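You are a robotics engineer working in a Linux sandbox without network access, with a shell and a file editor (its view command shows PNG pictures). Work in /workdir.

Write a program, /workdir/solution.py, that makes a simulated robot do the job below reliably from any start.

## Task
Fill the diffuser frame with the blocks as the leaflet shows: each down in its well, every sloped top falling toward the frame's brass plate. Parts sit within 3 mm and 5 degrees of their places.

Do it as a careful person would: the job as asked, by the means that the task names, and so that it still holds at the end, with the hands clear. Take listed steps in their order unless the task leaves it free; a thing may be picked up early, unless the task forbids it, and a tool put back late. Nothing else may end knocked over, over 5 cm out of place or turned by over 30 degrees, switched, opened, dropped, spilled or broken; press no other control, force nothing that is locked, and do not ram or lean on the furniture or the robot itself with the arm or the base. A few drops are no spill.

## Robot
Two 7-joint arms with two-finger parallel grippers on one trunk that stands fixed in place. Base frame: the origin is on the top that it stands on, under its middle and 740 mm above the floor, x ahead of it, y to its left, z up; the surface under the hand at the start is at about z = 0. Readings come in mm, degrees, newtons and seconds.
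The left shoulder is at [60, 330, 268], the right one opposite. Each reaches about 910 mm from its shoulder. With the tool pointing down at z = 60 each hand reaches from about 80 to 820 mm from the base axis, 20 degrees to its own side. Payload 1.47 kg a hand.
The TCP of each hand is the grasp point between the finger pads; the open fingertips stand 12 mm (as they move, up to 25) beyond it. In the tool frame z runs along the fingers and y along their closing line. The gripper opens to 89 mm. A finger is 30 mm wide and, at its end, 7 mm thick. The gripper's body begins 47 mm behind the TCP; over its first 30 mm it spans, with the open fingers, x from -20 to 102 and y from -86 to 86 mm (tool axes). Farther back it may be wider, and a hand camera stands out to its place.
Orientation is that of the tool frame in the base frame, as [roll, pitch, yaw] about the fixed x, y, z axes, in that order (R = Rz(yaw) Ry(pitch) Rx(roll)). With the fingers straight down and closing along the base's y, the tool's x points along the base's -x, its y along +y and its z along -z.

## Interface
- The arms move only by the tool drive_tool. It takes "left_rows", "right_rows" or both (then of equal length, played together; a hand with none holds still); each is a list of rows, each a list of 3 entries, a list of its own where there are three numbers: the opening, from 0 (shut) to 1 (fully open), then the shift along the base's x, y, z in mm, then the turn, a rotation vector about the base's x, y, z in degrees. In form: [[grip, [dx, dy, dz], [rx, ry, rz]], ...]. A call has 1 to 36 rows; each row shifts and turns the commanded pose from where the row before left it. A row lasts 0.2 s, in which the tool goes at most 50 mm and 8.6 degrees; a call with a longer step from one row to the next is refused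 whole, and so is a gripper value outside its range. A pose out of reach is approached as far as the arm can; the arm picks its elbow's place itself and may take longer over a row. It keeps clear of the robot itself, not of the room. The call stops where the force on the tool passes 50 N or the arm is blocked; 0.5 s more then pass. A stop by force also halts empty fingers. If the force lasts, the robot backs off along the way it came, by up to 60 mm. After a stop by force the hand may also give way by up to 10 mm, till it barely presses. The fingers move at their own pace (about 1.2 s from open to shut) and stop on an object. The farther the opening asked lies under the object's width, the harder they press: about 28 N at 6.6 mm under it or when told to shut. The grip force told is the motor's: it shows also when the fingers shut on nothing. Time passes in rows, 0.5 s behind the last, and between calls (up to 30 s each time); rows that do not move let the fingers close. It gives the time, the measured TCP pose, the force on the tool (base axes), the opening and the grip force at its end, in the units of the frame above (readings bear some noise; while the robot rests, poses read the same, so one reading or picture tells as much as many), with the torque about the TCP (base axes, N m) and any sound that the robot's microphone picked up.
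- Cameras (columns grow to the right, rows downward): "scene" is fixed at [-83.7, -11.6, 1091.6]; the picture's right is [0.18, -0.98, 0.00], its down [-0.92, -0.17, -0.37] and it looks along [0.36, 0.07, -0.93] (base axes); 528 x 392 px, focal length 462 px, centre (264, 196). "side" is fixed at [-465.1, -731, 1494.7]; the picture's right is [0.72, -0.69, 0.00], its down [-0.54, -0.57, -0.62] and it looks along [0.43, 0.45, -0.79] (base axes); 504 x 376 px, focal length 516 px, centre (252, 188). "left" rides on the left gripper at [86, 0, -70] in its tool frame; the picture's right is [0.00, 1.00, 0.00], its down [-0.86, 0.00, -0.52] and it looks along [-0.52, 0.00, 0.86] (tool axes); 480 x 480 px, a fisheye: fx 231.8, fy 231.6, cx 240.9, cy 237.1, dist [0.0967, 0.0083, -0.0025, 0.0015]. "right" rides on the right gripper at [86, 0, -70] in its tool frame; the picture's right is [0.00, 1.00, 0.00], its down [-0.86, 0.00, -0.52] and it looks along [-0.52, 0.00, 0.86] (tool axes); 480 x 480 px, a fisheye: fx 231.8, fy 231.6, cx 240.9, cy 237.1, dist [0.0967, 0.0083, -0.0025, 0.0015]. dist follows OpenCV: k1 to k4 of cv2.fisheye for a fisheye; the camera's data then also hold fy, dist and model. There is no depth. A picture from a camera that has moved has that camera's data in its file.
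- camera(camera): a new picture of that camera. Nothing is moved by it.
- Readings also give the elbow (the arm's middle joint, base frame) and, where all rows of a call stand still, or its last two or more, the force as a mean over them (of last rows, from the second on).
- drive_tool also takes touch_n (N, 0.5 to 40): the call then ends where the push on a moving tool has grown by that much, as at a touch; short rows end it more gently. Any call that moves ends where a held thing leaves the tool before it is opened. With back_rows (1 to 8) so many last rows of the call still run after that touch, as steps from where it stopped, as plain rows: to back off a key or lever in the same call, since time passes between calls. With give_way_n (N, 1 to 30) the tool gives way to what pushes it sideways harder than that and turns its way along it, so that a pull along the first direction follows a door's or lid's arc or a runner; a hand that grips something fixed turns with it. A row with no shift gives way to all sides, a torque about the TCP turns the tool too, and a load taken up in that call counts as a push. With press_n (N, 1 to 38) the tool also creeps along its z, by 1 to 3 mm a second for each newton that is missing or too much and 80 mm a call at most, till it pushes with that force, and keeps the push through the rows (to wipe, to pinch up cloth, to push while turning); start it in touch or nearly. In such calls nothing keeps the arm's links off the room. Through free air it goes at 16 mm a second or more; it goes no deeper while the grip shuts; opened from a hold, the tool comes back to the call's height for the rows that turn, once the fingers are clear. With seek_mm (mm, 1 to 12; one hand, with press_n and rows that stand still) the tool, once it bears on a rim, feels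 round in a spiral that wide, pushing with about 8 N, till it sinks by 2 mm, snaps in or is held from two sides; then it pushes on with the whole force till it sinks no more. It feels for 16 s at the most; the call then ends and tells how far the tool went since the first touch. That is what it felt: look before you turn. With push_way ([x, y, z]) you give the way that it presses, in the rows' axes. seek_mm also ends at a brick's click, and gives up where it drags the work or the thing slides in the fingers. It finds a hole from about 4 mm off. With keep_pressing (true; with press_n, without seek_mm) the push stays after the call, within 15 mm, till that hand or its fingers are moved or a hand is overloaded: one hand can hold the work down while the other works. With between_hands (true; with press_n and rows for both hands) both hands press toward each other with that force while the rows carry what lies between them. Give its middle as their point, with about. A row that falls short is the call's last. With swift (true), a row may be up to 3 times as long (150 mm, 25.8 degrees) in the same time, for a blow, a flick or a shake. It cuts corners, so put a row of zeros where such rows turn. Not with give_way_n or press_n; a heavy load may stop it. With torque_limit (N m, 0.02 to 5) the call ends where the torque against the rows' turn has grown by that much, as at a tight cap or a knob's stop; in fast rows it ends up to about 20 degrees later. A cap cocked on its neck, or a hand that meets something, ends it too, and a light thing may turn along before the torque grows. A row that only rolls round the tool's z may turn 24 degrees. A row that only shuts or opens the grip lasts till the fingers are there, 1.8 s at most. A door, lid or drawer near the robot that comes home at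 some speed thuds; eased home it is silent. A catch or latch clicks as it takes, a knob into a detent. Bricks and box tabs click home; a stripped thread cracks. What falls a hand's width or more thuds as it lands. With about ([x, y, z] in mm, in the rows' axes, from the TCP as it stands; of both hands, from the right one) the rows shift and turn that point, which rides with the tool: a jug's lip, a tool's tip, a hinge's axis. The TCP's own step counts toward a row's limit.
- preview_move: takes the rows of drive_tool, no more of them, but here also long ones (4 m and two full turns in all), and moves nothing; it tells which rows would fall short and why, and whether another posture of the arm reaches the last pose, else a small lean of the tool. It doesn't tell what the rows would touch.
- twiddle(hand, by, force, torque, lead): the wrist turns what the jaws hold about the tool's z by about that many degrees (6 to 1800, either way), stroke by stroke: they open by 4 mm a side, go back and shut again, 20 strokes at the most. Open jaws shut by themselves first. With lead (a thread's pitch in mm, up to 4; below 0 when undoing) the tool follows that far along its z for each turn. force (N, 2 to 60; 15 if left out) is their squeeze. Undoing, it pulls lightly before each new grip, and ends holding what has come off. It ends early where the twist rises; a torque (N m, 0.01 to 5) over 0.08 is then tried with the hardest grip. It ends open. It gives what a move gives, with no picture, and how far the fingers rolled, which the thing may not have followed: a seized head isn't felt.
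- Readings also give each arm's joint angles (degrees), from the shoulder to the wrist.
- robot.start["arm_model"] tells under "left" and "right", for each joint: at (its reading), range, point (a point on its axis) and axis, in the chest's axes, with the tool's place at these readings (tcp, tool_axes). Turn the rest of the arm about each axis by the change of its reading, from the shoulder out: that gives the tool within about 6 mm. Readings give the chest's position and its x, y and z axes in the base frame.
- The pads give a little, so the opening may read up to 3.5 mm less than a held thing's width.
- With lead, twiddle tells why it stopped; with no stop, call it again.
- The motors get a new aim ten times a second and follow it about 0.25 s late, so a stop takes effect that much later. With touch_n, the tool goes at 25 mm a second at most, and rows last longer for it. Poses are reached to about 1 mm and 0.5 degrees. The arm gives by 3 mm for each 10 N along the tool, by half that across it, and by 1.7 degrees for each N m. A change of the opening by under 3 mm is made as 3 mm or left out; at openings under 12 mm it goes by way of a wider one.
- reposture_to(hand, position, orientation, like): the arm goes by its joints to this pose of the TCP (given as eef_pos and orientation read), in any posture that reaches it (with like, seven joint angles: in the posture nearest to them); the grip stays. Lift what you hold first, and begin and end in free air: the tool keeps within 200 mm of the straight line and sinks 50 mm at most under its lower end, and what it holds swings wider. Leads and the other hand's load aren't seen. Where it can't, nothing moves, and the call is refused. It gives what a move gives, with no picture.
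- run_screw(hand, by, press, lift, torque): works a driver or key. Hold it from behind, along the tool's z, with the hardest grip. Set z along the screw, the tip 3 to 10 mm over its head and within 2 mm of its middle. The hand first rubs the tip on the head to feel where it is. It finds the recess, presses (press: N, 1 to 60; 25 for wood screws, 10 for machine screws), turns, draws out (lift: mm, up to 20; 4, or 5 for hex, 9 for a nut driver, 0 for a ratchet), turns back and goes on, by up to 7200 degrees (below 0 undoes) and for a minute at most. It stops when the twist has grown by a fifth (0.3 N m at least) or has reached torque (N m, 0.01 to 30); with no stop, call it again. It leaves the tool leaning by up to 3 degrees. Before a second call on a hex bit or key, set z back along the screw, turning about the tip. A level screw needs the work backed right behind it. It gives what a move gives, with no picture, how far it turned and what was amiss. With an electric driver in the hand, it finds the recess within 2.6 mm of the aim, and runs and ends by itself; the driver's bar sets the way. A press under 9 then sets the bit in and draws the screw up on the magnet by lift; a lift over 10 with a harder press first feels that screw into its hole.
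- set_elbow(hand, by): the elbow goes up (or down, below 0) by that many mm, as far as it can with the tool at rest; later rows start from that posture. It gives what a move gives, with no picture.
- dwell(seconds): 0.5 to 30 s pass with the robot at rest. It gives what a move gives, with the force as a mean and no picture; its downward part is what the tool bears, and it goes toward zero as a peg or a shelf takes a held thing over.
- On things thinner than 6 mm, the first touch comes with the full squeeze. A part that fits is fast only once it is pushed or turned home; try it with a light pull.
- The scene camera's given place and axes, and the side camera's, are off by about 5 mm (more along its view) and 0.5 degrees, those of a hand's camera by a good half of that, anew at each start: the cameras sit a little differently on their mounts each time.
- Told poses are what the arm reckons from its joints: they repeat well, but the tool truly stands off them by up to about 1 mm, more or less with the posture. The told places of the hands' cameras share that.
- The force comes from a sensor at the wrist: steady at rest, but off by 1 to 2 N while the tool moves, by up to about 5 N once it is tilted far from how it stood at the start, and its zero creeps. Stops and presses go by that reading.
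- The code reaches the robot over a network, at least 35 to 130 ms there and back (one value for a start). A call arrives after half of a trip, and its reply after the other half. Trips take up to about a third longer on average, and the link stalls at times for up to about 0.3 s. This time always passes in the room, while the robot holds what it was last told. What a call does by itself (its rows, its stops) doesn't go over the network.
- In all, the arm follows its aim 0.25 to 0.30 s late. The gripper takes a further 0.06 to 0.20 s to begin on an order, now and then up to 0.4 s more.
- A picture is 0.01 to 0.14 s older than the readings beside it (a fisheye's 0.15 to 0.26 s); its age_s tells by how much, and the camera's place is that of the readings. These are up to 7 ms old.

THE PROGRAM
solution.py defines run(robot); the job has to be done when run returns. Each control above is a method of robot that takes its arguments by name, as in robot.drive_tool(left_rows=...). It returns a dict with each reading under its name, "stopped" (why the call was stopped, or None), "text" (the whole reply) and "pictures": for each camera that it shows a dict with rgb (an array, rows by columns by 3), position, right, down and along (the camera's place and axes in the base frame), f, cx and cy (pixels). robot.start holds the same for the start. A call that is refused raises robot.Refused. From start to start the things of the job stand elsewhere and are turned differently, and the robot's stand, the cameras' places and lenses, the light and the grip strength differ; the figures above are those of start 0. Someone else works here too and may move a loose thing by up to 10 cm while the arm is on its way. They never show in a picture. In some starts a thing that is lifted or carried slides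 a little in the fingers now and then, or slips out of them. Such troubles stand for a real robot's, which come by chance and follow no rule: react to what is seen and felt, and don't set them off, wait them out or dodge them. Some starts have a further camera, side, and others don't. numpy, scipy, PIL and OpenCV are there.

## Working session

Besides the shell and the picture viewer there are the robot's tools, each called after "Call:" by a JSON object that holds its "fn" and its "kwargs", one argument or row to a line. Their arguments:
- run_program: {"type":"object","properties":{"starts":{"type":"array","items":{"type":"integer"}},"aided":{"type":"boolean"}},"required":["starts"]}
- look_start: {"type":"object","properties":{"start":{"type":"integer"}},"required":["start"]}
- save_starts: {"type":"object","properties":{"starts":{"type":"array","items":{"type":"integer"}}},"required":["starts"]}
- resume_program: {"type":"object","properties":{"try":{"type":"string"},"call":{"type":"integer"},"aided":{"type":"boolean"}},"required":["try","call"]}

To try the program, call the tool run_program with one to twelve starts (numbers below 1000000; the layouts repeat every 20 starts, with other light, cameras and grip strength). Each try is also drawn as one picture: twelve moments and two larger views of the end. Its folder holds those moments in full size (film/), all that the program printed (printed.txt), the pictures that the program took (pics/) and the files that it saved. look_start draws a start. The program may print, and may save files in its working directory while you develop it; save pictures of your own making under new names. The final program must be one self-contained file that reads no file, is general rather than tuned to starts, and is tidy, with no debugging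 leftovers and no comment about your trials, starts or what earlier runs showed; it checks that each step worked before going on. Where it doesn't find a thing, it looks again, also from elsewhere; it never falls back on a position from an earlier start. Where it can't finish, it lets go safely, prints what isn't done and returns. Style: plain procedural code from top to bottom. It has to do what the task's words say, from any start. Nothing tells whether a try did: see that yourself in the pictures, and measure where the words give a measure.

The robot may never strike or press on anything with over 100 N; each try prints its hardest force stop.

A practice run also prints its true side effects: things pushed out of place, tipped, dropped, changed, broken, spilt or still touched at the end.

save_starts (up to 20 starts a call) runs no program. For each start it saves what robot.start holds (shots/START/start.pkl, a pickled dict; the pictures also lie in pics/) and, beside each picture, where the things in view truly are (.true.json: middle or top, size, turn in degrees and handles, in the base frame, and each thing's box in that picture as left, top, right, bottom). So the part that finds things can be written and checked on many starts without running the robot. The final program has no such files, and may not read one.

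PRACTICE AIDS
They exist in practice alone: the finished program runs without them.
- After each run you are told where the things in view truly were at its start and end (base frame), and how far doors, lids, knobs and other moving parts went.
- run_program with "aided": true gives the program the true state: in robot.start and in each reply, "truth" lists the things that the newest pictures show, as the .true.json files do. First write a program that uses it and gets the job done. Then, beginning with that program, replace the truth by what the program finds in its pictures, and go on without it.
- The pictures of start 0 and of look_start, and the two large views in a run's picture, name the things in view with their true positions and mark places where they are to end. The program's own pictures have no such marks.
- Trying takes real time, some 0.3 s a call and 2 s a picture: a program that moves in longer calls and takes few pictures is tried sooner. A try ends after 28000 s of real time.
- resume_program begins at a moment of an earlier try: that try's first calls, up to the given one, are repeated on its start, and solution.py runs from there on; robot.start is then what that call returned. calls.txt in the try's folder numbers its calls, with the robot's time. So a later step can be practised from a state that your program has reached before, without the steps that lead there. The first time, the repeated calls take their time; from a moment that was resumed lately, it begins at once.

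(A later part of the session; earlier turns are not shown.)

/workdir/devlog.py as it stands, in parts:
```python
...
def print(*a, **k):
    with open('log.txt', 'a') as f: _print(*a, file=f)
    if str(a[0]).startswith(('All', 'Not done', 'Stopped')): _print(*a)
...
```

Call:
{"fn": "run_program", "kwargs": {
  "starts": [107,213,318,424,535,646,757,868],
  "aided": false
}}

```text
start 107: the program ran to its end; ended at 1070 s after 574 calls; force stops 0; side effects: none; picture: runs/021_start107/film.png
truly, at the start (base frame, mm): diffuser block middle [224.0, -93.0, 31.0], turned -94.0 degrees; diffuser block middle [168.0, 339.0, 44.0], turned -10.0 degrees; diffuser block middle [319.0, -178.0, 56.0], turned 6.0 degrees; diffuser block middle [319.0, 297.0, 31.0], turned -175.0 degrees; diffuser block middle [319.0, -263.0, 44.0], turned -90.0 degrees; diffuser block middle [414.0, -93.0, 44.0], turned 2.0 degrees; diffuser block middle [181.0, -161.0, 69.0], turned 125.0 degrees; diffuser block middle [224.0, 382.0, 31.0], turned -93.0 degrees; diffuser block middle [414.0, 382.0, 69.0], turned -6.0 degrees; diffuser block middle [414.0, -178.0, 56.0], turned -177.0 degrees; diffuser block middle [319.0, 467.0, 56.0], turned -94.0 degrees; diffuser block middle [224.0, 297.0, 31.0], turned -174.0 degrees; diffuser block middle [222.0, -349.0, 61.0], turned 165.0 degrees; diffuser block middle [185.0, 518.0, 44.0], turned 65.0 degrees; diffuser block middle [319.0, -93.0, 31.0], turned -180.0 degrees; diffuser frame middle [329.0, 102.0, 22.0], turned -90.0 degrees
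truly, at the end (base frame, mm): diffuser block middle [283.0, 57.0, 43.0], turned -90.0 degrees; diffuser block middle [283.0, 148.0, 56.0], turned -90.0 degrees; diffuser block middle [329.0, 12.0, 68.0], turned -90.0 degrees; diffuser block middle [283.0, 193.0, 43.0], turned -90.0 degrees; diffuser block middle [284.0, 12.0, 56.0], turned -90.0 degrees; diffuser block middle [375.0, 57.0, 56.0], turned -90.0 degrees; diffuser block middle [329.0, 57.0, 81.0], turned -90.0 degrees; diffuser block middle [373.0, 148.0, 43.0], turned -90.0 degrees; diffuser block middle [329.0, 148.0, 81.0], turned -90.0 degrees; diffuser block middle [284.0, 103.0, 68.0], turned -90.0 degrees; diffuser block middle [374.0, 193.0, 68.0], turned -90.0 degrees; diffuser block middle [329.0, 102.0, 43.0], turned -90.0 degrees; diffuser block middle [374.0, 103.0, 81.0], turned -90.0 degrees; diffuser block middle [328.0, 193.0, 56.0], turned -90.0 degrees; diffuser block middle [374.0, 12.0, 43.0], turned -90.0 degrees; diffuser frame middle [328.0, 102.0, 22.0], turned -90.0 degrees
Looking again: the block does not go down into its place
All blocks are in their wells.

start 213: the program ran to its end; ended at 953 s after 513 calls; force stops 0; side effects: none; picture: runs/021_start213/film.png
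truly, at the start (base frame, mm): diffuser block middle [224.0, -93.0, 31.0], turned -94.0 degrees; diffuser block middle [319.0, 382.0, 44.0], turned 89.0 degrees; diffuser block middle [188.0, -32.0, 56.0], turned -84.0 degrees; diffuser block middle [319.0, 297.0, 31.0], turned -175.0 degrees; diffuser block middle [319.0, -263.0, 44.0], turned -90.0 degrees; diffuser block middle [425.0, -76.0, 44.0], turned 73.0 degrees; diffuser block middle [83.0, -173.0, 20.0], turned 67.0 degrees; diffuser block middle [224.0, 382.0, 31.0], turned -93.0 degrees; diffuser block middle [414.0, 382.0, 69.0], turned -6.0 degrees; diffuser block middle [414.0, -178.0, 56.0], turned -177.0 degrees; diffuser block middle [319.0, 467.0, 56.0], turned -94.0 degrees; diffuser block middle [224.0, 297.0, 31.0], turned -174.0 degrees; diffuser block middle [224.0, -263.0, 69.0], turned 173.0 degrees; diffuser block middle [195.0, 452.0, 44.0], turned -172.0 degrees; diffuser block middle [319.0, -93.0, 31.0], turned -180.0 degrees; diffuser leaflet middle [574.0, 102.0, 133.0], turned -90.0 degrees
truly, at the end (base frame, mm): diffuser block middle [284.0, 56.0, 43.0], turned -90.0 degrees; diffuser block middle [329.0, 192.0, 56.0], turned -90.0 degrees; diffuser block middle [329.0, 12.0, 68.0], turned -90.0 degrees; diffuser block middle [283.0, 192.0, 43.0], turned -90.0 degrees; diffuser block middle [284.0, 12.0, 56.0], turned -90.0 degrees; diffuser block middle [375.0, 57.0, 56.0], turned -90.0 degrees; diffuser block middle [374.0, 102.0, 81.0], turned -90.0 degrees; diffuser block middle [328.0, 103.0, 43.0], turned -90.0 degrees; diffuser block middle [329.0, 147.0, 81.0], turned -90.0 degrees; diffuser block middle [284.0, 102.0, 68.0], turned -90.0 degrees; diffuser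 block middle [374.0, 192.0, 68.0], turned -90.0 degrees; diffuser block middle [374.0, 147.0, 43.0], turned -90.0 degrees; diffuser block middle [329.0, 56.0, 81.0], turned -90.0 degrees; diffuser block middle [284.0, 147.0, 56.0], turned -90.0 degrees; diffuser block middle [375.0, 12.0, 43.0], turned -90.0 degrees; diffuser frame middle [328.0, 102.0, 22.0], turned -90.0 degrees
All blocks are in their wells.

start 318: the program ran to its end; ended at 931 s after 488 calls; force stops 0; side effects: none; picture: runs/021_start318/film.png
truly, at the start (base frame, mm): diffuser block middle [224.0, -93.0, 31.0], turned -94.0 degrees; diffuser block middle [319.0, 382.0, 44.0], turned 89.0 degrees; diffuser block middle [319.0, -178.0, 56.0], turned 6.0 degrees; diffuser block middle [319.0, 297.0, 31.0], turned -175.0 degrees; diffuser block middle [319.0, -263.0, 44.0], turned -90.0 degrees; diffuser block middle [414.0, -93.0, 44.0], turned 2.0 degrees; diffuser block middle [213.0, -302.0, 69.0], turned 7.0 degrees; diffuser block middle [224.0, 382.0, 31.0], turned -93.0 degrees; diffuser block middle [414.0, 382.0, 69.0], turned -6.0 degrees; diffuser block middle [414.0, -178.0, 56.0], turned -177.0 degrees; diffuser block middle [319.0, 467.0, 56.0], turned -94.0 degrees; diffuser block middle [224.0, 297.0, 31.0], turned -174.0 degrees; diffuser block middle [76.0, -85.0, 61.0], turned -169.0 degrees; diffuser block middle [169.0, 499.0, 44.0], turned 32.0 degrees; diffuser block middle [319.0, -93.0, 31.0], turned -180.0 degrees; diffuser leaflet middle [574.0, 102.0, 133.0], turned -90.0 degrees
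truly, at the end (base frame, mm): diffuser block middle [284.0, 56.0, 43.0], turned -90.0 degrees; diffuser block middle [329.0, 193.0, 56.0], turned -89.0 degrees; diffuser block middle [329.0, 12.0, 68.0], turned -90.0 degrees; diffuser block middle [283.0, 193.0, 43.0], turned -90.0 degrees; diffuser block middle [284.0, 12.0, 56.0], turned -90.0 degrees; diffuser block middle [375.0, 57.0, 56.0], turned -90.0 degrees; diffuser block middle [330.0, 56.0, 81.0], turned -90.0 degrees; diffuser block middle [329.0, 102.0, 43.0], turned -89.0 degrees; diffuser block middle [329.0, 147.0, 81.0], turned -90.0 degrees; diffuser block middle [284.0, 102.0, 68.0], turned -89.0 degrees; diffuser block middle [374.0, 192.0, 68.0], turned -90.0 degrees; diffuser block middle [374.0, 147.0, 43.0], turned -89.0 degrees; diffuser block middle [374.0, 102.0, 81.0], turned -90.0 degrees; diffuser block middle [284.0, 147.0, 56.0], turned -89.0 degrees; diffuser block middle [375.0, 12.0, 43.0], turned -90.0 degrees; diffuser frame middle [328.0, 102.0, 22.0], turned -90.0 degrees
All blocks are in their wells.

start 424: the program ran to its end; ended at 910 s after 488 calls; force stops 0; side effects: none; picture: runs/021_start424/film.png
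truly, at the start (base frame, mm): diffuser block middle [224.0, -93.0, 31.0], turned -94.0 degrees; diffuser block middle [319.0, 382.0, 44.0], turned 89.0 degrees; diffuser block middle [319.0, -178.0, 56.0], turned 6.0 degrees; diffuser block middle [319.0, 297.0, 31.0], turned -175.0 degrees; diffuser block middle [319.0, -263.0, 44.0], turned -90.0 degrees; diffuser block middle [414.0, -93.0, 44.0], turned 2.0 degrees; diffuser block middle [167.0, -197.0, 69.0], turned -48.0 degrees; diffuser block middle [224.0, 382.0, 31.0], turned -93.0 degrees; diffuser block middle [414.0, 382.0, 69.0], turned -6.0 degrees; diffuser block middle [414.0, -178.0, 56.0], turned -177.0 degrees; diffuser block middle [319.0, 467.0, 56.0], turned -94.0 degrees; diffuser block middle [224.0, 297.0, 31.0], turned -174.0 degrees; diffuser block middle [224.0, -263.0, 69.0], turned 173.0 degrees; diffuser block middle [182.0, 474.0, 44.0], turned -77.0 degrees; diffuser block middle [319.0, -93.0, 31.0], turned -180.0 degrees; diffuser leaflet middle [574.0, 102.0, 133.0], turned -90.0 degrees
truly, at the end (base frame, mm): diffuser block middle [284.0, 57.0, 43.0], turned -90.0 degrees; diffuser block middle [329.0, 193.0, 56.0], turned -90.0 degrees; diffuser block middle [330.0, 12.0, 68.0], turned -90.0 degrees; diffuser block middle [284.0, 192.0, 43.0], turned -90.0 degrees; diffuser block middle [284.0, 12.0, 56.0], turned -90.0 degrees; diffuser block middle [375.0, 57.0, 56.0], turned -90.0 degrees; diffuser block middle [375.0, 103.0, 81.0], turned -90.0 degrees; diffuser block middle [329.0, 103.0, 43.0], turned -90.0 degrees; diffuser block middle [329.0, 147.0, 81.0], turned -90.0 degrees; diffuser block middle [284.0, 103.0, 68.0], turned -90.0 degrees; diffuser block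 middle [375.0, 193.0, 68.0], turned -90.0 degrees; diffuser block middle [374.0, 148.0, 43.0], turned -90.0 degrees; diffuser block middle [329.0, 57.0, 81.0], turned -90.0 degrees; diffuser block middle [284.0, 148.0, 56.0], turned -90.0 degrees; diffuser block middle [375.0, 12.0, 43.0], turned -90.0 degrees; diffuser frame middle [329.0, 102.0, 22.0], turned -90.0 degrees
All blocks are in their wells.

start 535: the program ran to its end; ended at 1606 s after 857 calls; force stops 0; side effects: none; picture: runs/021_start535/film.png
truly, at the start (base frame, mm): diffuser block middle [224.0, -93.0, 31.0], turned -94.0 degrees; diffuser block middle [319.0, 382.0, 44.0], turned 89.0 degrees; diffuser block middle [319.0, -178.0, 56.0], turned 6.0 degrees; diffuser block middle [319.0, 297.0, 31.0], turned -175.0 degrees; diffuser block middle [178.0, -2.0, 44.0], turned -146.0 degrees; diffuser block middle [405.0, -85.0, 44.0], turned 156.0 degrees; diffuser block middle [228.0, -351.0, 61.0], turned 134.0 degrees; diffuser block middle [224.0, 382.0, 31.0], turned -93.0 degrees; diffuser block middle [414.0, 382.0, 69.0], turned -6.0 degrees; diffuser block middle [414.0, -178.0, 56.0], turned -177.0 degrees; diffuser block middle [319.0, 467.0, 56.0], turned -94.0 degrees; diffuser block middle [224.0, 297.0, 31.0], turned -174.0 degrees; diffuser block middle [179.0, -252.0, 69.0], turned -168.0 degrees; diffuser block middle [171.0, 502.0, 44.0], turned 76.0 degrees; diffuser block middle [319.0, -93.0, 31.0], turned -180.0 degrees; diffuser leaflet middle [580.0, 60.0, 133.0], turned -91.0 degrees
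truly, at the end (base frame, mm): diffuser block middle [283.0, 58.0, 43.0], turned -90.0 degrees; diffuser block middle [329.0, 193.0, 56.0], turned -90.0 degrees; diffuser block middle [328.0, 12.0, 68.0], turned -90.0 degrees; diffuser block middle [284.0, 192.0, 43.0], turned -90.0 degrees; diffuser block middle [284.0, 12.0, 56.0], turned -90.0 degrees; diffuser block middle [374.0, 58.0, 56.0], turned -90.0 degrees; diffuser block middle [374.0, 102.0, 81.0], turned -90.0 degrees; diffuser block middle [328.0, 103.0, 43.0], turned -90.0 degrees; diffuser block middle [329.0, 148.0, 81.0], turned -90.0 degrees; diffuser block middle [284.0, 103.0, 68.0], turned -90.0 degrees; diffuser block middle [374.0, 193.0, 68.0], turned -90.0 degrees; diffuser block middle [373.0, 147.0, 43.0], turned -90.0 degrees; diffuser block middle [329.0, 57.0, 81.0], turned -90.0 degrees; diffuser block middle [284.0, 148.0, 56.0], turned -90.0 degrees; diffuser block middle [373.0, 12.0, 43.0], turned -90.0 degrees; diffuser frame middle [328.0, 102.0, 22.0], turned -90.0 degrees
Looking again: the left hand stopped on its way up: stopped in row 6 (left hand): the held thing left the tool; the commanded pose is now the measured one
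Looking again: the left arm stopped on its way: stopped (left hand): the held thing left the tool; the commanded pose is now the measured one
Looking again: the left hand stopped on its way up: stopped in row 5 (left hand): the held thing left the tool; the commanded pose is now the measured one
Looking again: the yellow block can't be taken to its place in this grip
Looking again: the red block can't be taken to its place in this grip
Looking again: the left hand stopped on its way up: stopped in row 6 (left hand): the held thing left the tool; the commanded pose is now the measured one
All blocks are in their wells.

start 646: the program ran to its end; ended at 1111 s after 595 calls; force stops 0; side effects: none; picture: runs/021_start646/film.png
truly, at the start (base frame, mm): diffuser block middle [274.0, -243.0, 31.0], turned -94.0 degrees; diffuser block middle [369.0, 232.0, 44.0], turned 89.0 degrees; diffuser block middle [369.0, -328.0, 56.0], turned 6.0 degrees; diffuser block middle [369.0, 147.0, 31.0], turned -175.0 degrees; diffuser block middle [369.0, -413.0, 44.0], turned -90.0 degrees; diffuser block middle [464.0, -243.0, 44.0], turned 2.0 degrees; diffuser block middle [162.0, -460.0, 61.0], turned -16.0 degrees; diffuser block middle [274.0, 232.0, 31.0], turned -93.0 degrees; diffuser block middle [464.0, 232.0, 69.0], turned -6.0 degrees; diffuser block middle [464.0, -328.0, 56.0], turned -177.0 degrees; diffuser block middle [369.0, 317.0, 56.0], turned -94.0 degrees; diffuser block middle [274.0, 147.0, 31.0], turned -174.0 degrees; diffuser block middle [148.0, -248.0, 20.0], turned 51.0 degrees; diffuser block middle [264.0, 395.0, 39.0], turned 71.0 degrees; diffuser block middle [369.0, -243.0, 31.0], turned -180.0 degrees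; diffuser leaflet middle [624.0, -48.0, 133.0], turned -90.0 degrees
truly, at the end (base frame, mm): diffuser block middle [333.0, -93.0, 43.0], turned -90.0 degrees; diffuser block middle [379.0, 43.0, 56.0], turned -90.0 degrees; diffuser block middle [379.0, -138.0, 68.0], turned -90.0 degrees; diffuser block middle [334.0, 43.0, 43.0], turned -90.0 degrees; diffuser block middle [334.0, -138.0, 56.0], turned -90.0 degrees; diffuser block middle [424.0, -93.0, 56.0], turned -90.0 degrees; diffuser block middle [379.0, -93.0, 81.0], turned -90.0 degrees; diffuser block middle [379.0, -48.0, 43.0], turned -90.0 degrees; diffuser block middle [379.0, -2.0, 81.0], turned -90.0 degrees; diffuser block middle [333.0, -47.0, 68.0], turned -90.0 degrees; diffuser block middle [424.0, 42.0, 68.0], turned -90.0 degrees; diffuser block middle [424.0, -2.0, 43.0], turned -90.0 degrees; diffuser block middle [425.0, -48.0, 81.0], turned -90.0 degrees; diffuser block middle [334.0, -3.0, 56.0], turned -90.0 degrees; diffuser block middle [424.0, -138.0, 43.0], turned -90.0 degrees
Looking again: the right hand stopped on its way up: stopped in row 10 (right hand): the held thing left the tool; the commanded pose is now the measured one
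All blocks are in their wells.

start 757: the program ran to its end; ended at 1361 s after 694 calls; force stops 0; side effects: none; picture: runs/021_start757/film.png
truly, at the start (base frame, mm): diffuser block middle [274.0, -93.0, 31.0], turned -94.0 degrees; diffuser block middle [163.0, 516.0, 20.0], turned 112.0 degrees; diffuser block middle [369.0, -178.0, 56.0], turned 6.0 degrees; diffuser block middle [369.0, 297.0, 31.0], turned -175.0 degrees; diffuser block middle [369.0, -263.0, 44.0], turned -90.0 degrees; diffuser block middle [461.0, -73.0, 44.0], turned 3.0 degrees; diffuser block middle [142.0, -103.0, 20.0], turned 89.0 degrees; diffuser block middle [274.0, 382.0, 31.0], turned -93.0 degrees; diffuser block middle [464.0, 382.0, 69.0], turned -6.0 degrees; diffuser block middle [464.0, -178.0, 56.0], turned -177.0 degrees; diffuser block middle [369.0, 467.0, 56.0], turned -94.0 degrees; diffuser block middle [274.0, 297.0, 31.0], turned -174.0 degrees; diffuser block middle [229.0, -272.0, 69.0], turned 46.0 degrees; diffuser block middle [216.0, 449.0, 44.0], turned 64.0 degrees; diffuser block middle [369.0, -93.0, 31.0], turned -180.0 degrees; diffuser frame middle [378.0, 102.0, 22.0], turned -90.0 degrees
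truly, at the end (base frame, mm): diffuser block middle [333.0, 57.0, 43.0], turned -89.0 degrees; diffuser block middle [334.0, 148.0, 56.0], turned -90.0 degrees; diffuser block middle [379.0, 12.0, 68.0], turned -90.0 degrees; diffuser block middle [333.0, 193.0, 43.0], turned -90.0 degrees; diffuser block middle [334.0, 12.0, 56.0], turned -90.0 degrees; diffuser block middle [425.0, 57.0, 56.0], turned -90.0 degrees; diffuser block middle [425.0, 103.0, 81.0], turned -90.0 degrees; diffuser block middle [379.0, 102.0, 43.0], turned -90.0 degrees; diffuser block middle [379.0, 147.0, 81.0], turned -90.0 degrees; diffuser block middle [334.0, 102.0, 68.0], turned -90.0 degrees; diffuser block middle [424.0, 193.0, 68.0], turned -90.0 degrees; diffuser block middle [424.0, 148.0, 43.0], turned -90.0 degrees; diffuser block middle [379.0, 57.0, 81.0], turned -90.0 degrees; diffuser block middle [379.0, 192.0, 56.0], turned -90.0 degrees; diffuser block middle [424.0, 12.0, 43.0], turned -90.0 degrees; diffuser frame middle [378.0, 102.0, 22.0], turned -90.0 degrees
Looking again: the left hand stopped on its way up: stopped in row 10 (left hand): the held thing left the tool; the commanded pose is now the measured one
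Looking again: the yellow block or one near it is not where it was
Looking again: the right hand stopped on its way up: stopped in row 9 (right hand): the held thing left the tool; the commanded pose is now the measured one
All blocks are in their wells.

start 868: the program ran to its end; ended at 1059 s after 541 calls; force stops 0; side effects: none; picture: runs/021_start868/film.png
truly, at the start (base frame, mm): diffuser block middle [274.0, -243.0, 31.0], turned -94.0 degrees; diffuser block middle [369.0, 232.0, 44.0], turned 89.0 degrees; diffuser block middle [369.0, -328.0, 56.0], turned 6.0 degrees; diffuser block middle [369.0, 147.0, 31.0], turned -175.0 degrees; diffuser block middle [369.0, -413.0, 44.0], turned -90.0 degrees; diffuser block middle [441.0, -230.0, 44.0], turned -131.0 degrees; diffuser block middle [234.0, -388.0, 69.0], turned -95.0 degrees; diffuser block middle [274.0, 232.0, 31.0], turned -93.0 degrees; diffuser block middle [464.0, 232.0, 69.0], turned -6.0 degrees; diffuser block middle [464.0, -328.0, 56.0], turned -177.0 degrees; diffuser block middle [222.0, 317.0, 56.0], turned 120.0 degrees; diffuser block middle [274.0, 147.0, 31.0], turned -174.0 degrees; diffuser block middle [144.0, -452.0, 61.0], turned -112.0 degrees; diffuser block middle [267.0, 424.0, 20.0], turned 176.0 degrees; diffuser block middle [369.0, -243.0, 31.0], turned -180.0 degrees; diffuser leaflet middle [624.0, -48.0, 133.0], turned -90.0 degrees
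truly, at the end (base frame, mm): diffuser block middle [333.0, -93.0, 43.0], turned -90.0 degrees; diffuser block middle [379.0, 43.0, 56.0], turned -90.0 degrees; diffuser block middle [380.0, -138.0, 68.0], turned -90.0 degrees; diffuser block middle [334.0, 42.0, 43.0], turned -90.0 degrees; diffuser block middle [335.0, -138.0, 56.0], turned -90.0 degrees; diffuser block middle [424.0, -94.0, 56.0], turned -90.0 degrees; diffuser block middle [380.0, -94.0, 81.0], turned -90.0 degrees; diffuser block middle [379.0, -48.0, 43.0], turned -90.0 degrees; diffuser block middle [380.0, -3.0, 81.0], turned -90.0 degrees; diffuser block middle [334.0, -48.0, 68.0], turned -90.0 degrees; diffuser block middle [424.0, 43.0, 68.0], turned -90.0 degrees; diffuser block middle [425.0, -3.0, 43.0], turned -90.0 degrees; diffuser block middle [425.0, -48.0, 81.0], turned -90.0 degrees; diffuser block middle [334.0, -2.0, 56.0], turned -90.0 degrees; diffuser block middle [425.0, -138.0, 43.0], turned -90.0 degrees
All blocks are in their wells.
```

```bash
cd /workdir && ls runs/021_start107 && ls runs/021_start107/film && head -c 600 runs/021_start107/printed.txt; grep -c . runs/021_start107/calls.txt; sed -n 1,5p runs/021_start107/calls.txt | cut -c1-250
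```

```text
calls.txt
film
film.png
pics
printed.txt
solution.py
00_0s.png
01_36s.png
02_59s.png
03_128s.png
04_190s.png
05_269s.png
06_338s.png
07_469s.png
08_651s.png
09_859s.png
10_959s.png
11_1070s.png
Looking again: the block does not go down into its place
All blocks are in their wells.
574
1 4.0 s reposture_to
2 5.7 s reposture_to
3 9.6 s reposture_to
4 10.8 s reposture_to
5 11.9 s dwell
```

View /workdir/runs/021_start535/film.png

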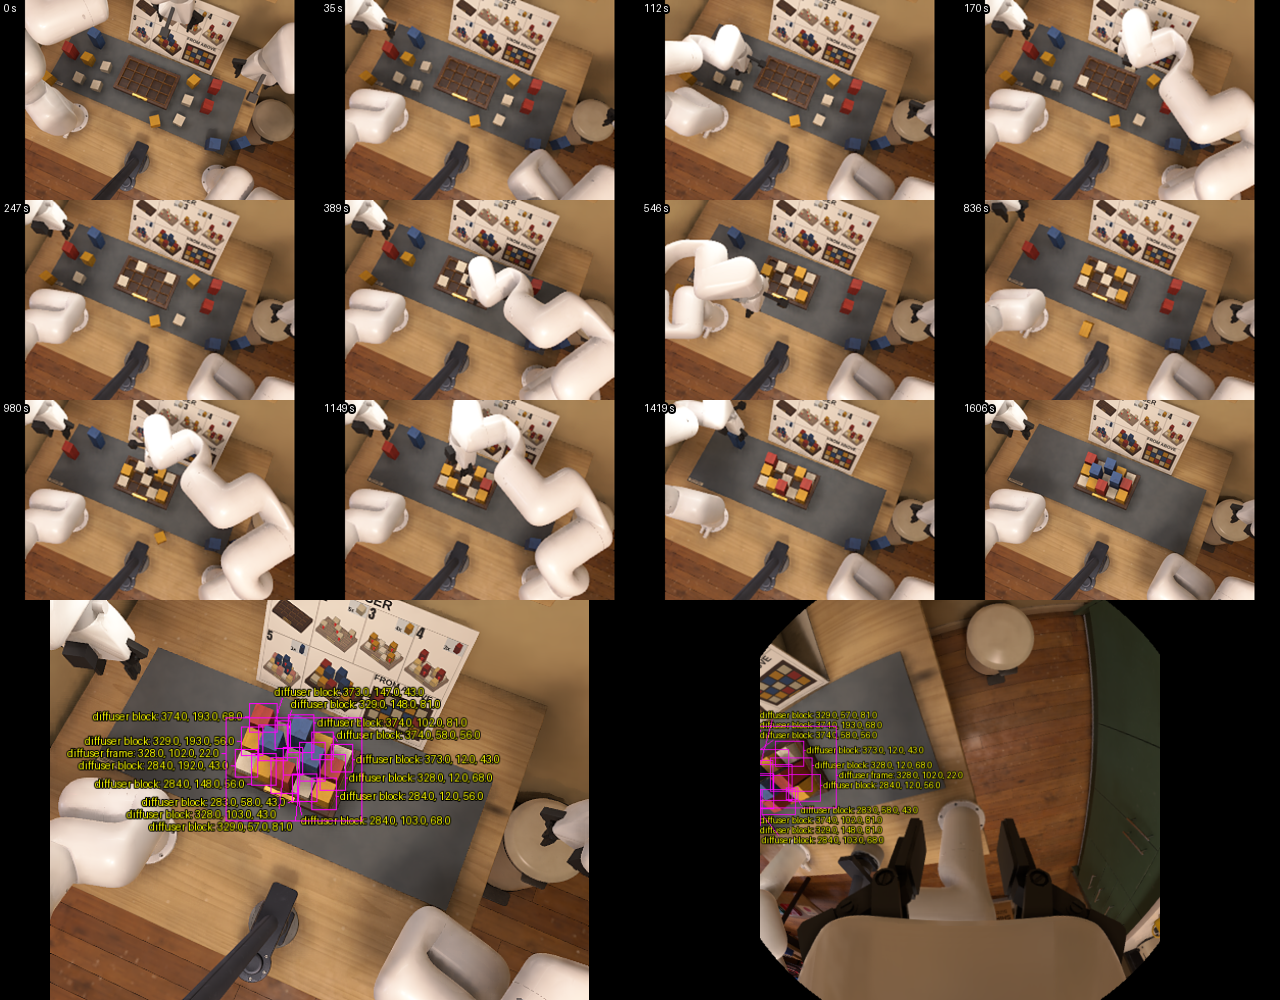

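```bash
cd /workdir && ls runs/021_start107/pics | wc -l && ls runs/021_start107/pics | head -8 && awk '{printf "%s:%s:%s ", $1,$2,substr($4,1,3)} END {print ""}' runs/021_start107/calls.txt | fold -w 220 | sed -n 8,30p; cat src/p3_views.py | sed -n 1,60p
```

```text
256
000_left.json
000_left.png
000_right.json
000_right.png
000_scene.json
000_scene.png
000_side.json
000_side.png
7.4:dwe 123:237.5:cam 124:241.4:rep 125:243.5:rep 126:244.8:dri 127:245.9:dwe 128:246.0:cam 129:247.0:dri 130:253.5:dri 131:254.6:dwe 132:254.7:cam 133:255.7:dri 134:257.7:dri 135:259.9:dri 136:262.6:dri 137:264.8:rep 13
8:265.9:dwe 139:266.0:cam 140:268.5:rep 141:269.6:dwe 142:269.7:cam 143:272.1:rep 144:273.2:dwe 145:273.3:cam 146:275.7:rep 147:276.8:dwe 148:276.9:cam 149:279.6:rep 150:280.7:dwe 151:280.8:cam 152:282.9:dri 153:284.8:re
p 154:285.9:dwe 155:286.0:cam 156:289.6:rep 157:290.7:dwe 158:290.8:cam 159:293.0:rep 160:294.1:dwe 161:294.2:cam 162:296.6:dri 163:304.1:dri 164:305.2:dwe 165:305.3:cam 166:307.2:dri 167:308.0:dri 168:311.1:dri 169:312.
6:dri 170:314.5:dri 171:315.6:dwe 172:315.6:cam 173:317.6:rep 174:319.3:rep 175:320.4:dwe 176:320.5:cam 177:322.5:rep 178:323.6:dwe 179:323.7:cam 180:326.4:rep 181:327.5:dwe 182:327.6:cam 183:329.2:rep 184:330.3:dwe 185:
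330.4:cam 186:332.9:rep 187:334.0:dwe 188:334.1:cam 189:338.2:rep 190:339.3:dwe 191:339.4:cam 192:341.4:rep 193:342.6:rep 194:343.7:dwe 195:343.8:cam 196:345.7:rep 197:346.8:dwe 198:346.9:cam 199:348.8:rep 200:349.9:dwe 
201:350.0:cam 202:352.4:rep 203:353.5:dwe 204:353.6:cam 205:355.4:rep 206:356.5:dwe 207:356.6:cam 208:360.0:rep 209:361.1:dwe 210:361.2:cam 211:375.8:rep 212:379.0:rep 213:380.5:dri 214:381.6:dwe 215:381.7:cam 216:382.6:
dri 217:389.4:dri 218:390.5:dwe 219:390.6:cam 220:391.5:dri 221:393.6:dri 222:395.3:dri 223:397.9:dri 224:399.7:rep 225:400.8:dwe 226:400.9:cam 227:403.0:dri 228:409.6:dri 229:410.8:dwe 230:410.9:cam 231:413.1:dri 232:41
3.9:dri 233:416.8:dri 234:418.1:dri 235:419.9:dri 236:421.1:dwe 237:421.1:cam 238:425.7:rep 239:427.2:dri 240:428.3:dwe 241:428.4:cam 242:429.4:dri 243:435.9:dri 244:436.9:dwe 245:437.1:cam 246:438.1:dri 247:440.2:dri 24
8:441.9:dri 249:444.5:dri 250:446.7:rep 251:447.8:dwe 252:448.0:cam 253:450.6:dri 254:457.1:dri 255:458.2:dwe 256:458.3:cam 257:460.6:dri 258:461.4:dri 259:464.5:dri 260:466.0:dri 261:467.9:dri 262:469.0:dwe 263:469.1:ca
m 264:478.3:rep 265:480.9:rep 266:483.0:dri 267:484.1:dwe 268:484.2:cam 269:485.2:dri 270:491.2:dri 271:492.3:dwe 272:492.4:cam 273:493.4:dri 274:496.0:dri 275:497.7:dri 276:500.4:dri 277:503.6:rep 278:504.7:dwe 279:504.
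8:cam 280:507.1:dri 281:512.7:dri 282:513.8:dwe 283:513.9:cam 284:516.0:dri 285:517.6:dri 286:520.7:dri 287:522.2:dri 288:524.0:dri 289:525.1:dwe 290:525.2:cam 291:533.1:rep 292:534.7:rep 293:536.2:dri 294:537.3:dwe 295:
537.4:cam 296:538.3:dri 297:543.9:dri 298:545.0:dwe 299:545.2:cam 300:546.1:dri 301:549.1:dri 302:550.8:dri 303:553.5:dri 304:556.0:rep 305:557.1:dwe 306:557.2:cam 307:559.9:dri 308:565.5:dri 309:566.6:dwe 310:566.7:cam 
311:568.6:dri 312:570.2:dri 313:573.1:dri 314:574.3:dri 315:576.2:dri 316:577.3:dwe 317:577.4:cam 318:584.6:rep 319:587.5:rep 320:588.8:dri 321:589.9:dwe 322:590.0:cam 323:590.9:dri 324:596.4:dri 325:597.5:dwe 326:597.6:
cam 327:598.5:dri 328:601.6:dri 329:603.2:dri 330:605.9:dri 331:608.6:rep 332:609.7:dwe 333:609.8:cam 334:611.8:dri 335:618.2:dri 336:619.4:dwe 337:619.5:cam 338:622.0:dri 339:623.6:dri 340:626.7:dri 341:628.2:dri 342:63
0.2:dri 343:631.3:dwe 344:631.4:cam 345:637.7:rep 346:640.5:rep 347:641.9:dri 348:643.0:dwe 349:643.1:cam 350:644.1:dri 351:649.6:dri 352:650.7:dwe 353:650.8:cam 354:651.8:dri 355:654.8:dri 356:657.2:dri 357:659.9:dri 35
8:662.5:rep 359:663.6:dwe 360:663.8:cam 361:665.8:dri 362:671.4:dri 363:672.5:dwe 364:672.6:cam 365:674.4:dri 366:676.0:dri 367:679.1:dri 368:680.6:dri 369:682.5:dri 370:683.6:dwe 371:683.7:cam 372:692.0:rep 373:694.2:re
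p 374:695.4:dri 375:696.6:dwe 376:696.7:cam 377:697.6:dri 378:702.5:dri 379:703.6:dwe 380:703.7:cam 381:704.7:dri 382:708.5:dri 383:710.1:dri 384:712.8:dri 385:716.0:rep 386:717.1:dwe 387:717.2:cam 388:719.0:dri 389:723.
6:dri 390:724.7:dwe 391:724.8:cam 392:727.3:dri 393:729.9:dri 394:733.0:dri 395:734.9:dri 396:736.6:dri 397:737.7:dwe 398:737.8:cam 399:749.6:rep 400:750.9:dri 401:752.0:dwe 402:752.1:cam 403:753.0:dri 404:758.4:dri 405:
759.5:dwe 406:759.6:cam 407:760.5:dri 408:763.8:dri 409:765.4:dri 410:768.1:dri 411:775.1:rep 412:776.2:dwe 413:776.4:cam 414:778.2:dri 415:782.8:dri 416:783.9:dwe 417:784.0:cam 418:785.8:dri 419:788.4:dri 420:791.5:dri 
421:793.0:dri 422:794.6:dri 423:795.7:dwe 424:795.8:cam 425:800.5:rep 426:802.9:rep 427:804.4:rep 428:805.8:dri 429:806.9:dwe 430:807.0:cam 431:808.0:dri 432:813.7:dri 433:814.8:dwe 434:815.0:cam 435:815.9:dri 436:818.8:
dri 437:821.0:dri 438:823.6:dri 439:826.1:rep 440:827.2:dwe 441:827.3:cam 442:829.7:dri 443:834.4:dri 444:835.5:dwe 445:835.6:cam 446:837.8:dri 447:840.4:dri 448:843.5:dri 449:845.4:dri 450:847.1:dri 451:848.2:dwe 452:84
8.3:cam 453:855.0:rep 454:857.0:dri 455:858.1:dwe 456:858.3:cam 457:859.2:dri 458:865.0:dri 459:866.1:dwe 460:866.1:cam 461:867.2:dri 462:870.0:dri 463:871.6:dri 464:874.3:dri 465:876.1:rep 466:877.2:dwe 467:877.4:cam 46
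8:879.6:dri 469:884.2:dri 470:885.3:dwe 471:885.4:cam 472:888.0:dri 473:890.6:dri 474:893.7:dri 475:895.2:dri 476:896.5:dri 477:897.5:dwe 478:897.6:cam 479:905.5:rep 480:907.8:rep 481:909.1:dri 482:910.2:dwe 483:910.3:ca
# ---------------------------------------------------------------- pictures

LENS_REACH, PALM_EDGE = 1.17, 0.58      # where a hand camera's picture ends, in focal lengths


def eye(view):
    """The camera's pose, corrected by what has been learned about its mount."""
    return view["told"] @ mounts.get(view["camera"], np.eye(4))


def project(view, points):
    """The pixels at which points of the base frame show."""
    camera = eye(view)
    local = (points - camera[:3, 3]) @ camera[:3, :3]
    radius = np.hypot(local[..., 0], local[..., 1]) + 1e-9
    angle = np.minimum(np.arctan2(radius, local[..., 2]), 1.45)
    if view["dist"] is None:
        bent = np.tan(angle)
    else:
        bent = angle * np.polyval(np.append(view["dist"][::-1], 1), angle * angle)
    return view["centre"] + view["focal"] * local[..., :2] * (bent / radius)[..., None]


def sample(image, pixels):
    """The image's values at the pixels; zero outside it."""
    shape = pixels.shape[:-1]
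    count = int(np.prod(shape))
    where = np.zeros((count // 1024 + 1, 1024, 2), np.float32)
    where.reshape(-1, 2)[:count] = pixels.reshape(-1, 2)
    values = cv2.remap(image, where, None, cv2.INTER_LINEAR)
    return values.reshape((-1,) + image.shape[2:])[:count].reshape(shape + image.shape[2:])


def robot_depth(view):
    """For each pixel, how far away it meets the robot; zero where the lens shows nothing."""
    camera = eye(view)
    spheres = np.vstack([POST] + [arm_spheres(hand, posture(hand)) for hand in HANDS])
    rays = spheres[:, :3] - camera[:3, 3]
    distance = length(rays)
    ahead = (distance > spheres[:, 3] + 25) & (rays @ camera[:3, 2] > 0.2 * distance - spheres[:, 3])
    order = np.flatnonzero(ahead)[np.argsort(-distance[ahead])]
    rays, distance = rays[order] / distance[order, None], distance[order]
    spread = np.tan(np.arcsin((spheres[order, 3] + distance / 100) / distance))
    first = np.cross(rays, camera[:3, 0] + 0.01)
    first /= length(first)[:, None]
    around = np.radians(np.arange(0, 360, 30))[:, None, None]
    rims = rays + spread[:, None] * (np.cos(around) * first + np.sin(around) * np.cross(rays, first))
    depth = np.full(view["image"].shape[:2], 5000, np.float32)
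    for outline, far in zip(project(view, camera[:3, 3] + rims).swapaxes(0, 1), distance):
        cv2.fillConvexPoly(depth, np.int32(np.round(outline)), far)
    if view["dist"] is not None:
        aside = (np.moveaxis(np.indices(depth.shape)[::-1], 0, -1) - view["centre"]) / view["focal"]
        depth[(length(aside) > LENS_REACH) | (aside[..., 1] > PALM_EDGE)] = 0
    depth[[0, 1, -2, -1]] = depth[:, [0, 1, -2, -1]] = 0
    return depth


def in_sight(view, points, shapes=()):
    """Which points are in the picture, and hidden neither by the robot nor by the solids."""
    origin = eye(view)[:3, 3]
```

```bash
cd /workdir && ls runs/021_start107/pics/*.png | sed -n 30,52p | xargs -n1 basename | tr '\n' ' '; cat mont.py; python - <<'E'
import json
print(json.load(open('/workdir/runs/021_start107/pics/035_left.json')) if __import__('os').path.exists('/workdir/runs/021_start107/pics/035_left.json') else '')
E
grep -n camera runs/021_start107/calls.txt | awk '{print NR":"$2}' | sed -n 28,48p | tr '\n' ' '
```

```text
136_right.png 140_right.png 148_right.png 154_left.png 159_left.png 166_left.png 170_left.png 173_left.png 176_left.png 179_left.png 184_left.png 187_left.png 190_left.png 195_left.png 202_left.png 207_left.png 210_left.png 213_left.png 216_left.png 219_left.png 223_left.png 227_right.png 230_right.png import sys
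from PIL import Image
def mont(files,out,cols=2,scale=1.5,rot=False):
    ims=[Image.open(f).convert('RGB') if isinstance(f,str) else Image.fromarray(f) for f in files]
    if rot: ims=[i.rotate(180) for i in ims]
    ims=[i.resize((int(i.width*scale),int(i.height*scale)),Image.LANCZOS) for i in ims]
    w=max(i.width for i in ims);h=max(i.height for i in ims)
    rows=(len(ims)+cols-1)//cols
    M=Image.new('RGB',(w*cols,h*rows))
    for k,i in enumerate(ims): M.paste(i,((k%cols)*w,(k//cols)*h))
    M.save(out)
if __name__=='__main__':
    mont(sys.argv[4:],sys.argv[1],int(sys.argv[2]),float(sys.argv[3]))

28:237.5 29:246.0 30:254.7 31:266.0 32:269.7 33:273.3 34:276.9 35:280.8 36:286.0 37:290.8 38:294.2 39:305.3 40:315.6 41:320.5 42:323.7 43:327.6 44:330.4 45:334.1 46:339.4 47:343.8 48:346.9 
```

```bash
cd /workdir && P=runs/021_start107/pics && python mont.py /tmp/m.png 3 0.9 $P/154_left.png $P/159_left.png $P/166_left.png $P/170_left.png $P/173_left.png $P/176_left.png $P/179_left.png $P/184_left.png $P/195_left.png && cat $P/166_left.json | tr -d '\n ' | cut -c1-600; cat harness.py
```

```text
{"position":[484.8,147.0,284.2],"right":[-0.0016,-1.0,-0.0001],"down":[-0.6802,0.0009,0.7331],"along":[-0.7331,0.0012,-0.6802],"f":231.8,"cx":240.9,"cy":237.1,"fy":231.6,"dist":[0.0967,0.0083,-0.0025,0.0015],"model":"fisheye","age_s":0.218}
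import types, glob, sys, time
sys.path.insert(0,'/workdir')
import dev
for _f in sorted(glob.glob('/workdir/src/p*.py')): exec(compile(open(_f).read(),_f,'exec'))
np.set_printoptions(precision=1,suppress=True,linewidth=170)
FR={0:(378,102),1:(328,102),2:(378,52),3:(378,102),4:(328,102),5:(328,102),6:(378,-48),7:(328,102),8:(378,-48),9:(328,102),10:(328,102),11:(378,-48),12:(328,52),13:(328,102),14:(328,102),15:(328,102),16:(328,102),17:(378,102),18:(328,102),19:(378,52)}
def setup(s):
    robot=types.SimpleNamespace(start=dev.start(s)); now.clear(); world.clear(); read(robot.start)
    for h in HANDS: set_up_arm(robot,h)
    fx,fy=FR[s%20]
    world['mat']=pose((fx-9,fy,8)); world['frame']=pose((fx,fy,8))@turned('z',-90); world['blocks']=[]
    return robot
import pickle
from mont import mont
COL={46:'white',71:'yellow',96:'red',121:'blue'}
def tblocks(T):
    out=[]
    for t in T:
        if 'block' not in t['name']: continue
        c=COL[int(t['size'][2])]; h=t['size'][2]
        R=turned('z',t['yaw'])
        if t['tilt']>45: R=R@turned('y',90)
        out.append({'colour':c,'pose':pose(t['centre'])@R@pose((0,0,-h/2)),'tilt':t['tilt'],'t':t})
    return out
def load_views(f,cams=HANDS):
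    V=[]
    for sh in pickle.load(open(f,'rb')):
        if sh['cam'] not in cams: continue
        now.update(sh['now'])
        for h in HANDS: arms[h]['opening']=now[h+'_gripper_width']
        v=make_view(sh['cam'],sh['pic']); v.update(tag=sh['tag'],rgb=sh['pic']['rgb'],truth=sh['truth'],now=dict(sh['now'])); V.append(v)
    return V
def draw(v,bodies,scale=2,mask=True,shapes=()):
    im=cv2.resize(v['rgb'] if 'rgb' in v else np.uint8(v['image']),None,fx=scale,fy=scale,interpolation=cv2.INTER_CUBIC)
    if mask:
        m=cv2.resize(np.uint8(v['depth']<4000),None,fx=scale,fy=scale,interpolation=cv2.INTER_NEAREST)
        cv2.drawContours(im,cv2.findContours(m,cv2.RETR_LIST,cv2.CHAIN_APPROX_NONE)[0],-1,(255,0,255),1)
    for kind,at in bodies:
        e=find_edges(v,kind,at,shapes)
        if e:
            ag=agreement(e[2],e[3],np.zeros(len(e[0])),0.9).max(1)
            for p,a in zip(project(v,e[0]),ag):
                cv2.circle(im,tuple(int(round(x*16)) for x in (p+0.5)*scale-0.5),14,(0,255,0) if a>0.4 else (255,255,0) if a>0.15 else (255,0,0),-1,cv2.LINE_AA,4)
    return im
def desc(at,kind=None):
    c=at[:3,3] if kind in(None,'frame') else carry(at,np.array([[0,0,HEIGHT[kind]/2+3]]))[0]
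    return '%7.1f %7.1f %6.1f yaw %7.1f tilt %5.1f'%(*c,np.degrees(np.arctan2(at[1,0],at[0,0])),tilt(at))
def showmounts():
    for h,m in mounts.items(): print('  mount',h,m[:3,3].round(2).tolist(),np.degrees(Rotation.from_matrix(m[:3,:3]).as_rotvec()).round(2).tolist())

import copy
_cache={}
def shots(run):
    if run not in _cache:
        _cache[run]=pickle.load(open(sorted(glob.glob(f'runs/{run}*/shots.pkl'))[0],'rb'))
    return _cache[run]
def shot(run,k):
    S=shots(run); sh=S[k]
    if not arms or arms.get('_run')!=run and False: pass
    if _cache.get('cur')!=run:
        s=int(sorted(glob.glob(f'runs/{run}*'))[0].split('start')[1]); 
        robot=types.SimpleNamespace(start=dev.start(s%20)); now.clear(); read(robot.start)
        for h in HANDS: set_up_arm(robot,h)
        _cache['cur']=run
    now.update(sh['now']); world.clear(); world.update(copy.deepcopy(sh['world'])); mounts.clear(); mounts.update(sh['mounts'])
    for h in HANDS: arms[h].update(copy.deepcopy(sh['arms'][h]))
    pic=dict(sh['pic']); pic['rgb']=cv2.imdecode(pic['rgb'],1)
    v=make_view(sh['cam'],pic); v.update(rgb=pic['rgb'],truth=sh['truth'],k=k)
    return v
def crop(im,v,p,scale,r=70):
    c=project(v,np.array(p,float)[None])[0]*scale; x,y=int(c[0]),int(c[1]); R=int(r*scale)
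    im=cv2.copyMakeBorder(im,R,R,R,R,cv2.BORDER_CONSTANT); return im[y:y+2*R,x:x+2*R]
def evim(v,kind,scale):
    e=np.uint8((v['evidence'][kind]+1)*127); return cv2.resize(np.dstack([e]*3),None,fx=scale,fy=scale,interpolation=cv2.INTER_NEAREST)
def tours(run):
    import re
    return [list(range(int(m[2])-int(m[1])+1,int(m[2])+1)) for m in re.finditer(r'tour (\d+) views up to #(\d+)',open(glob.glob(f'runs/{run}/log.txt')[0]).read())]
```

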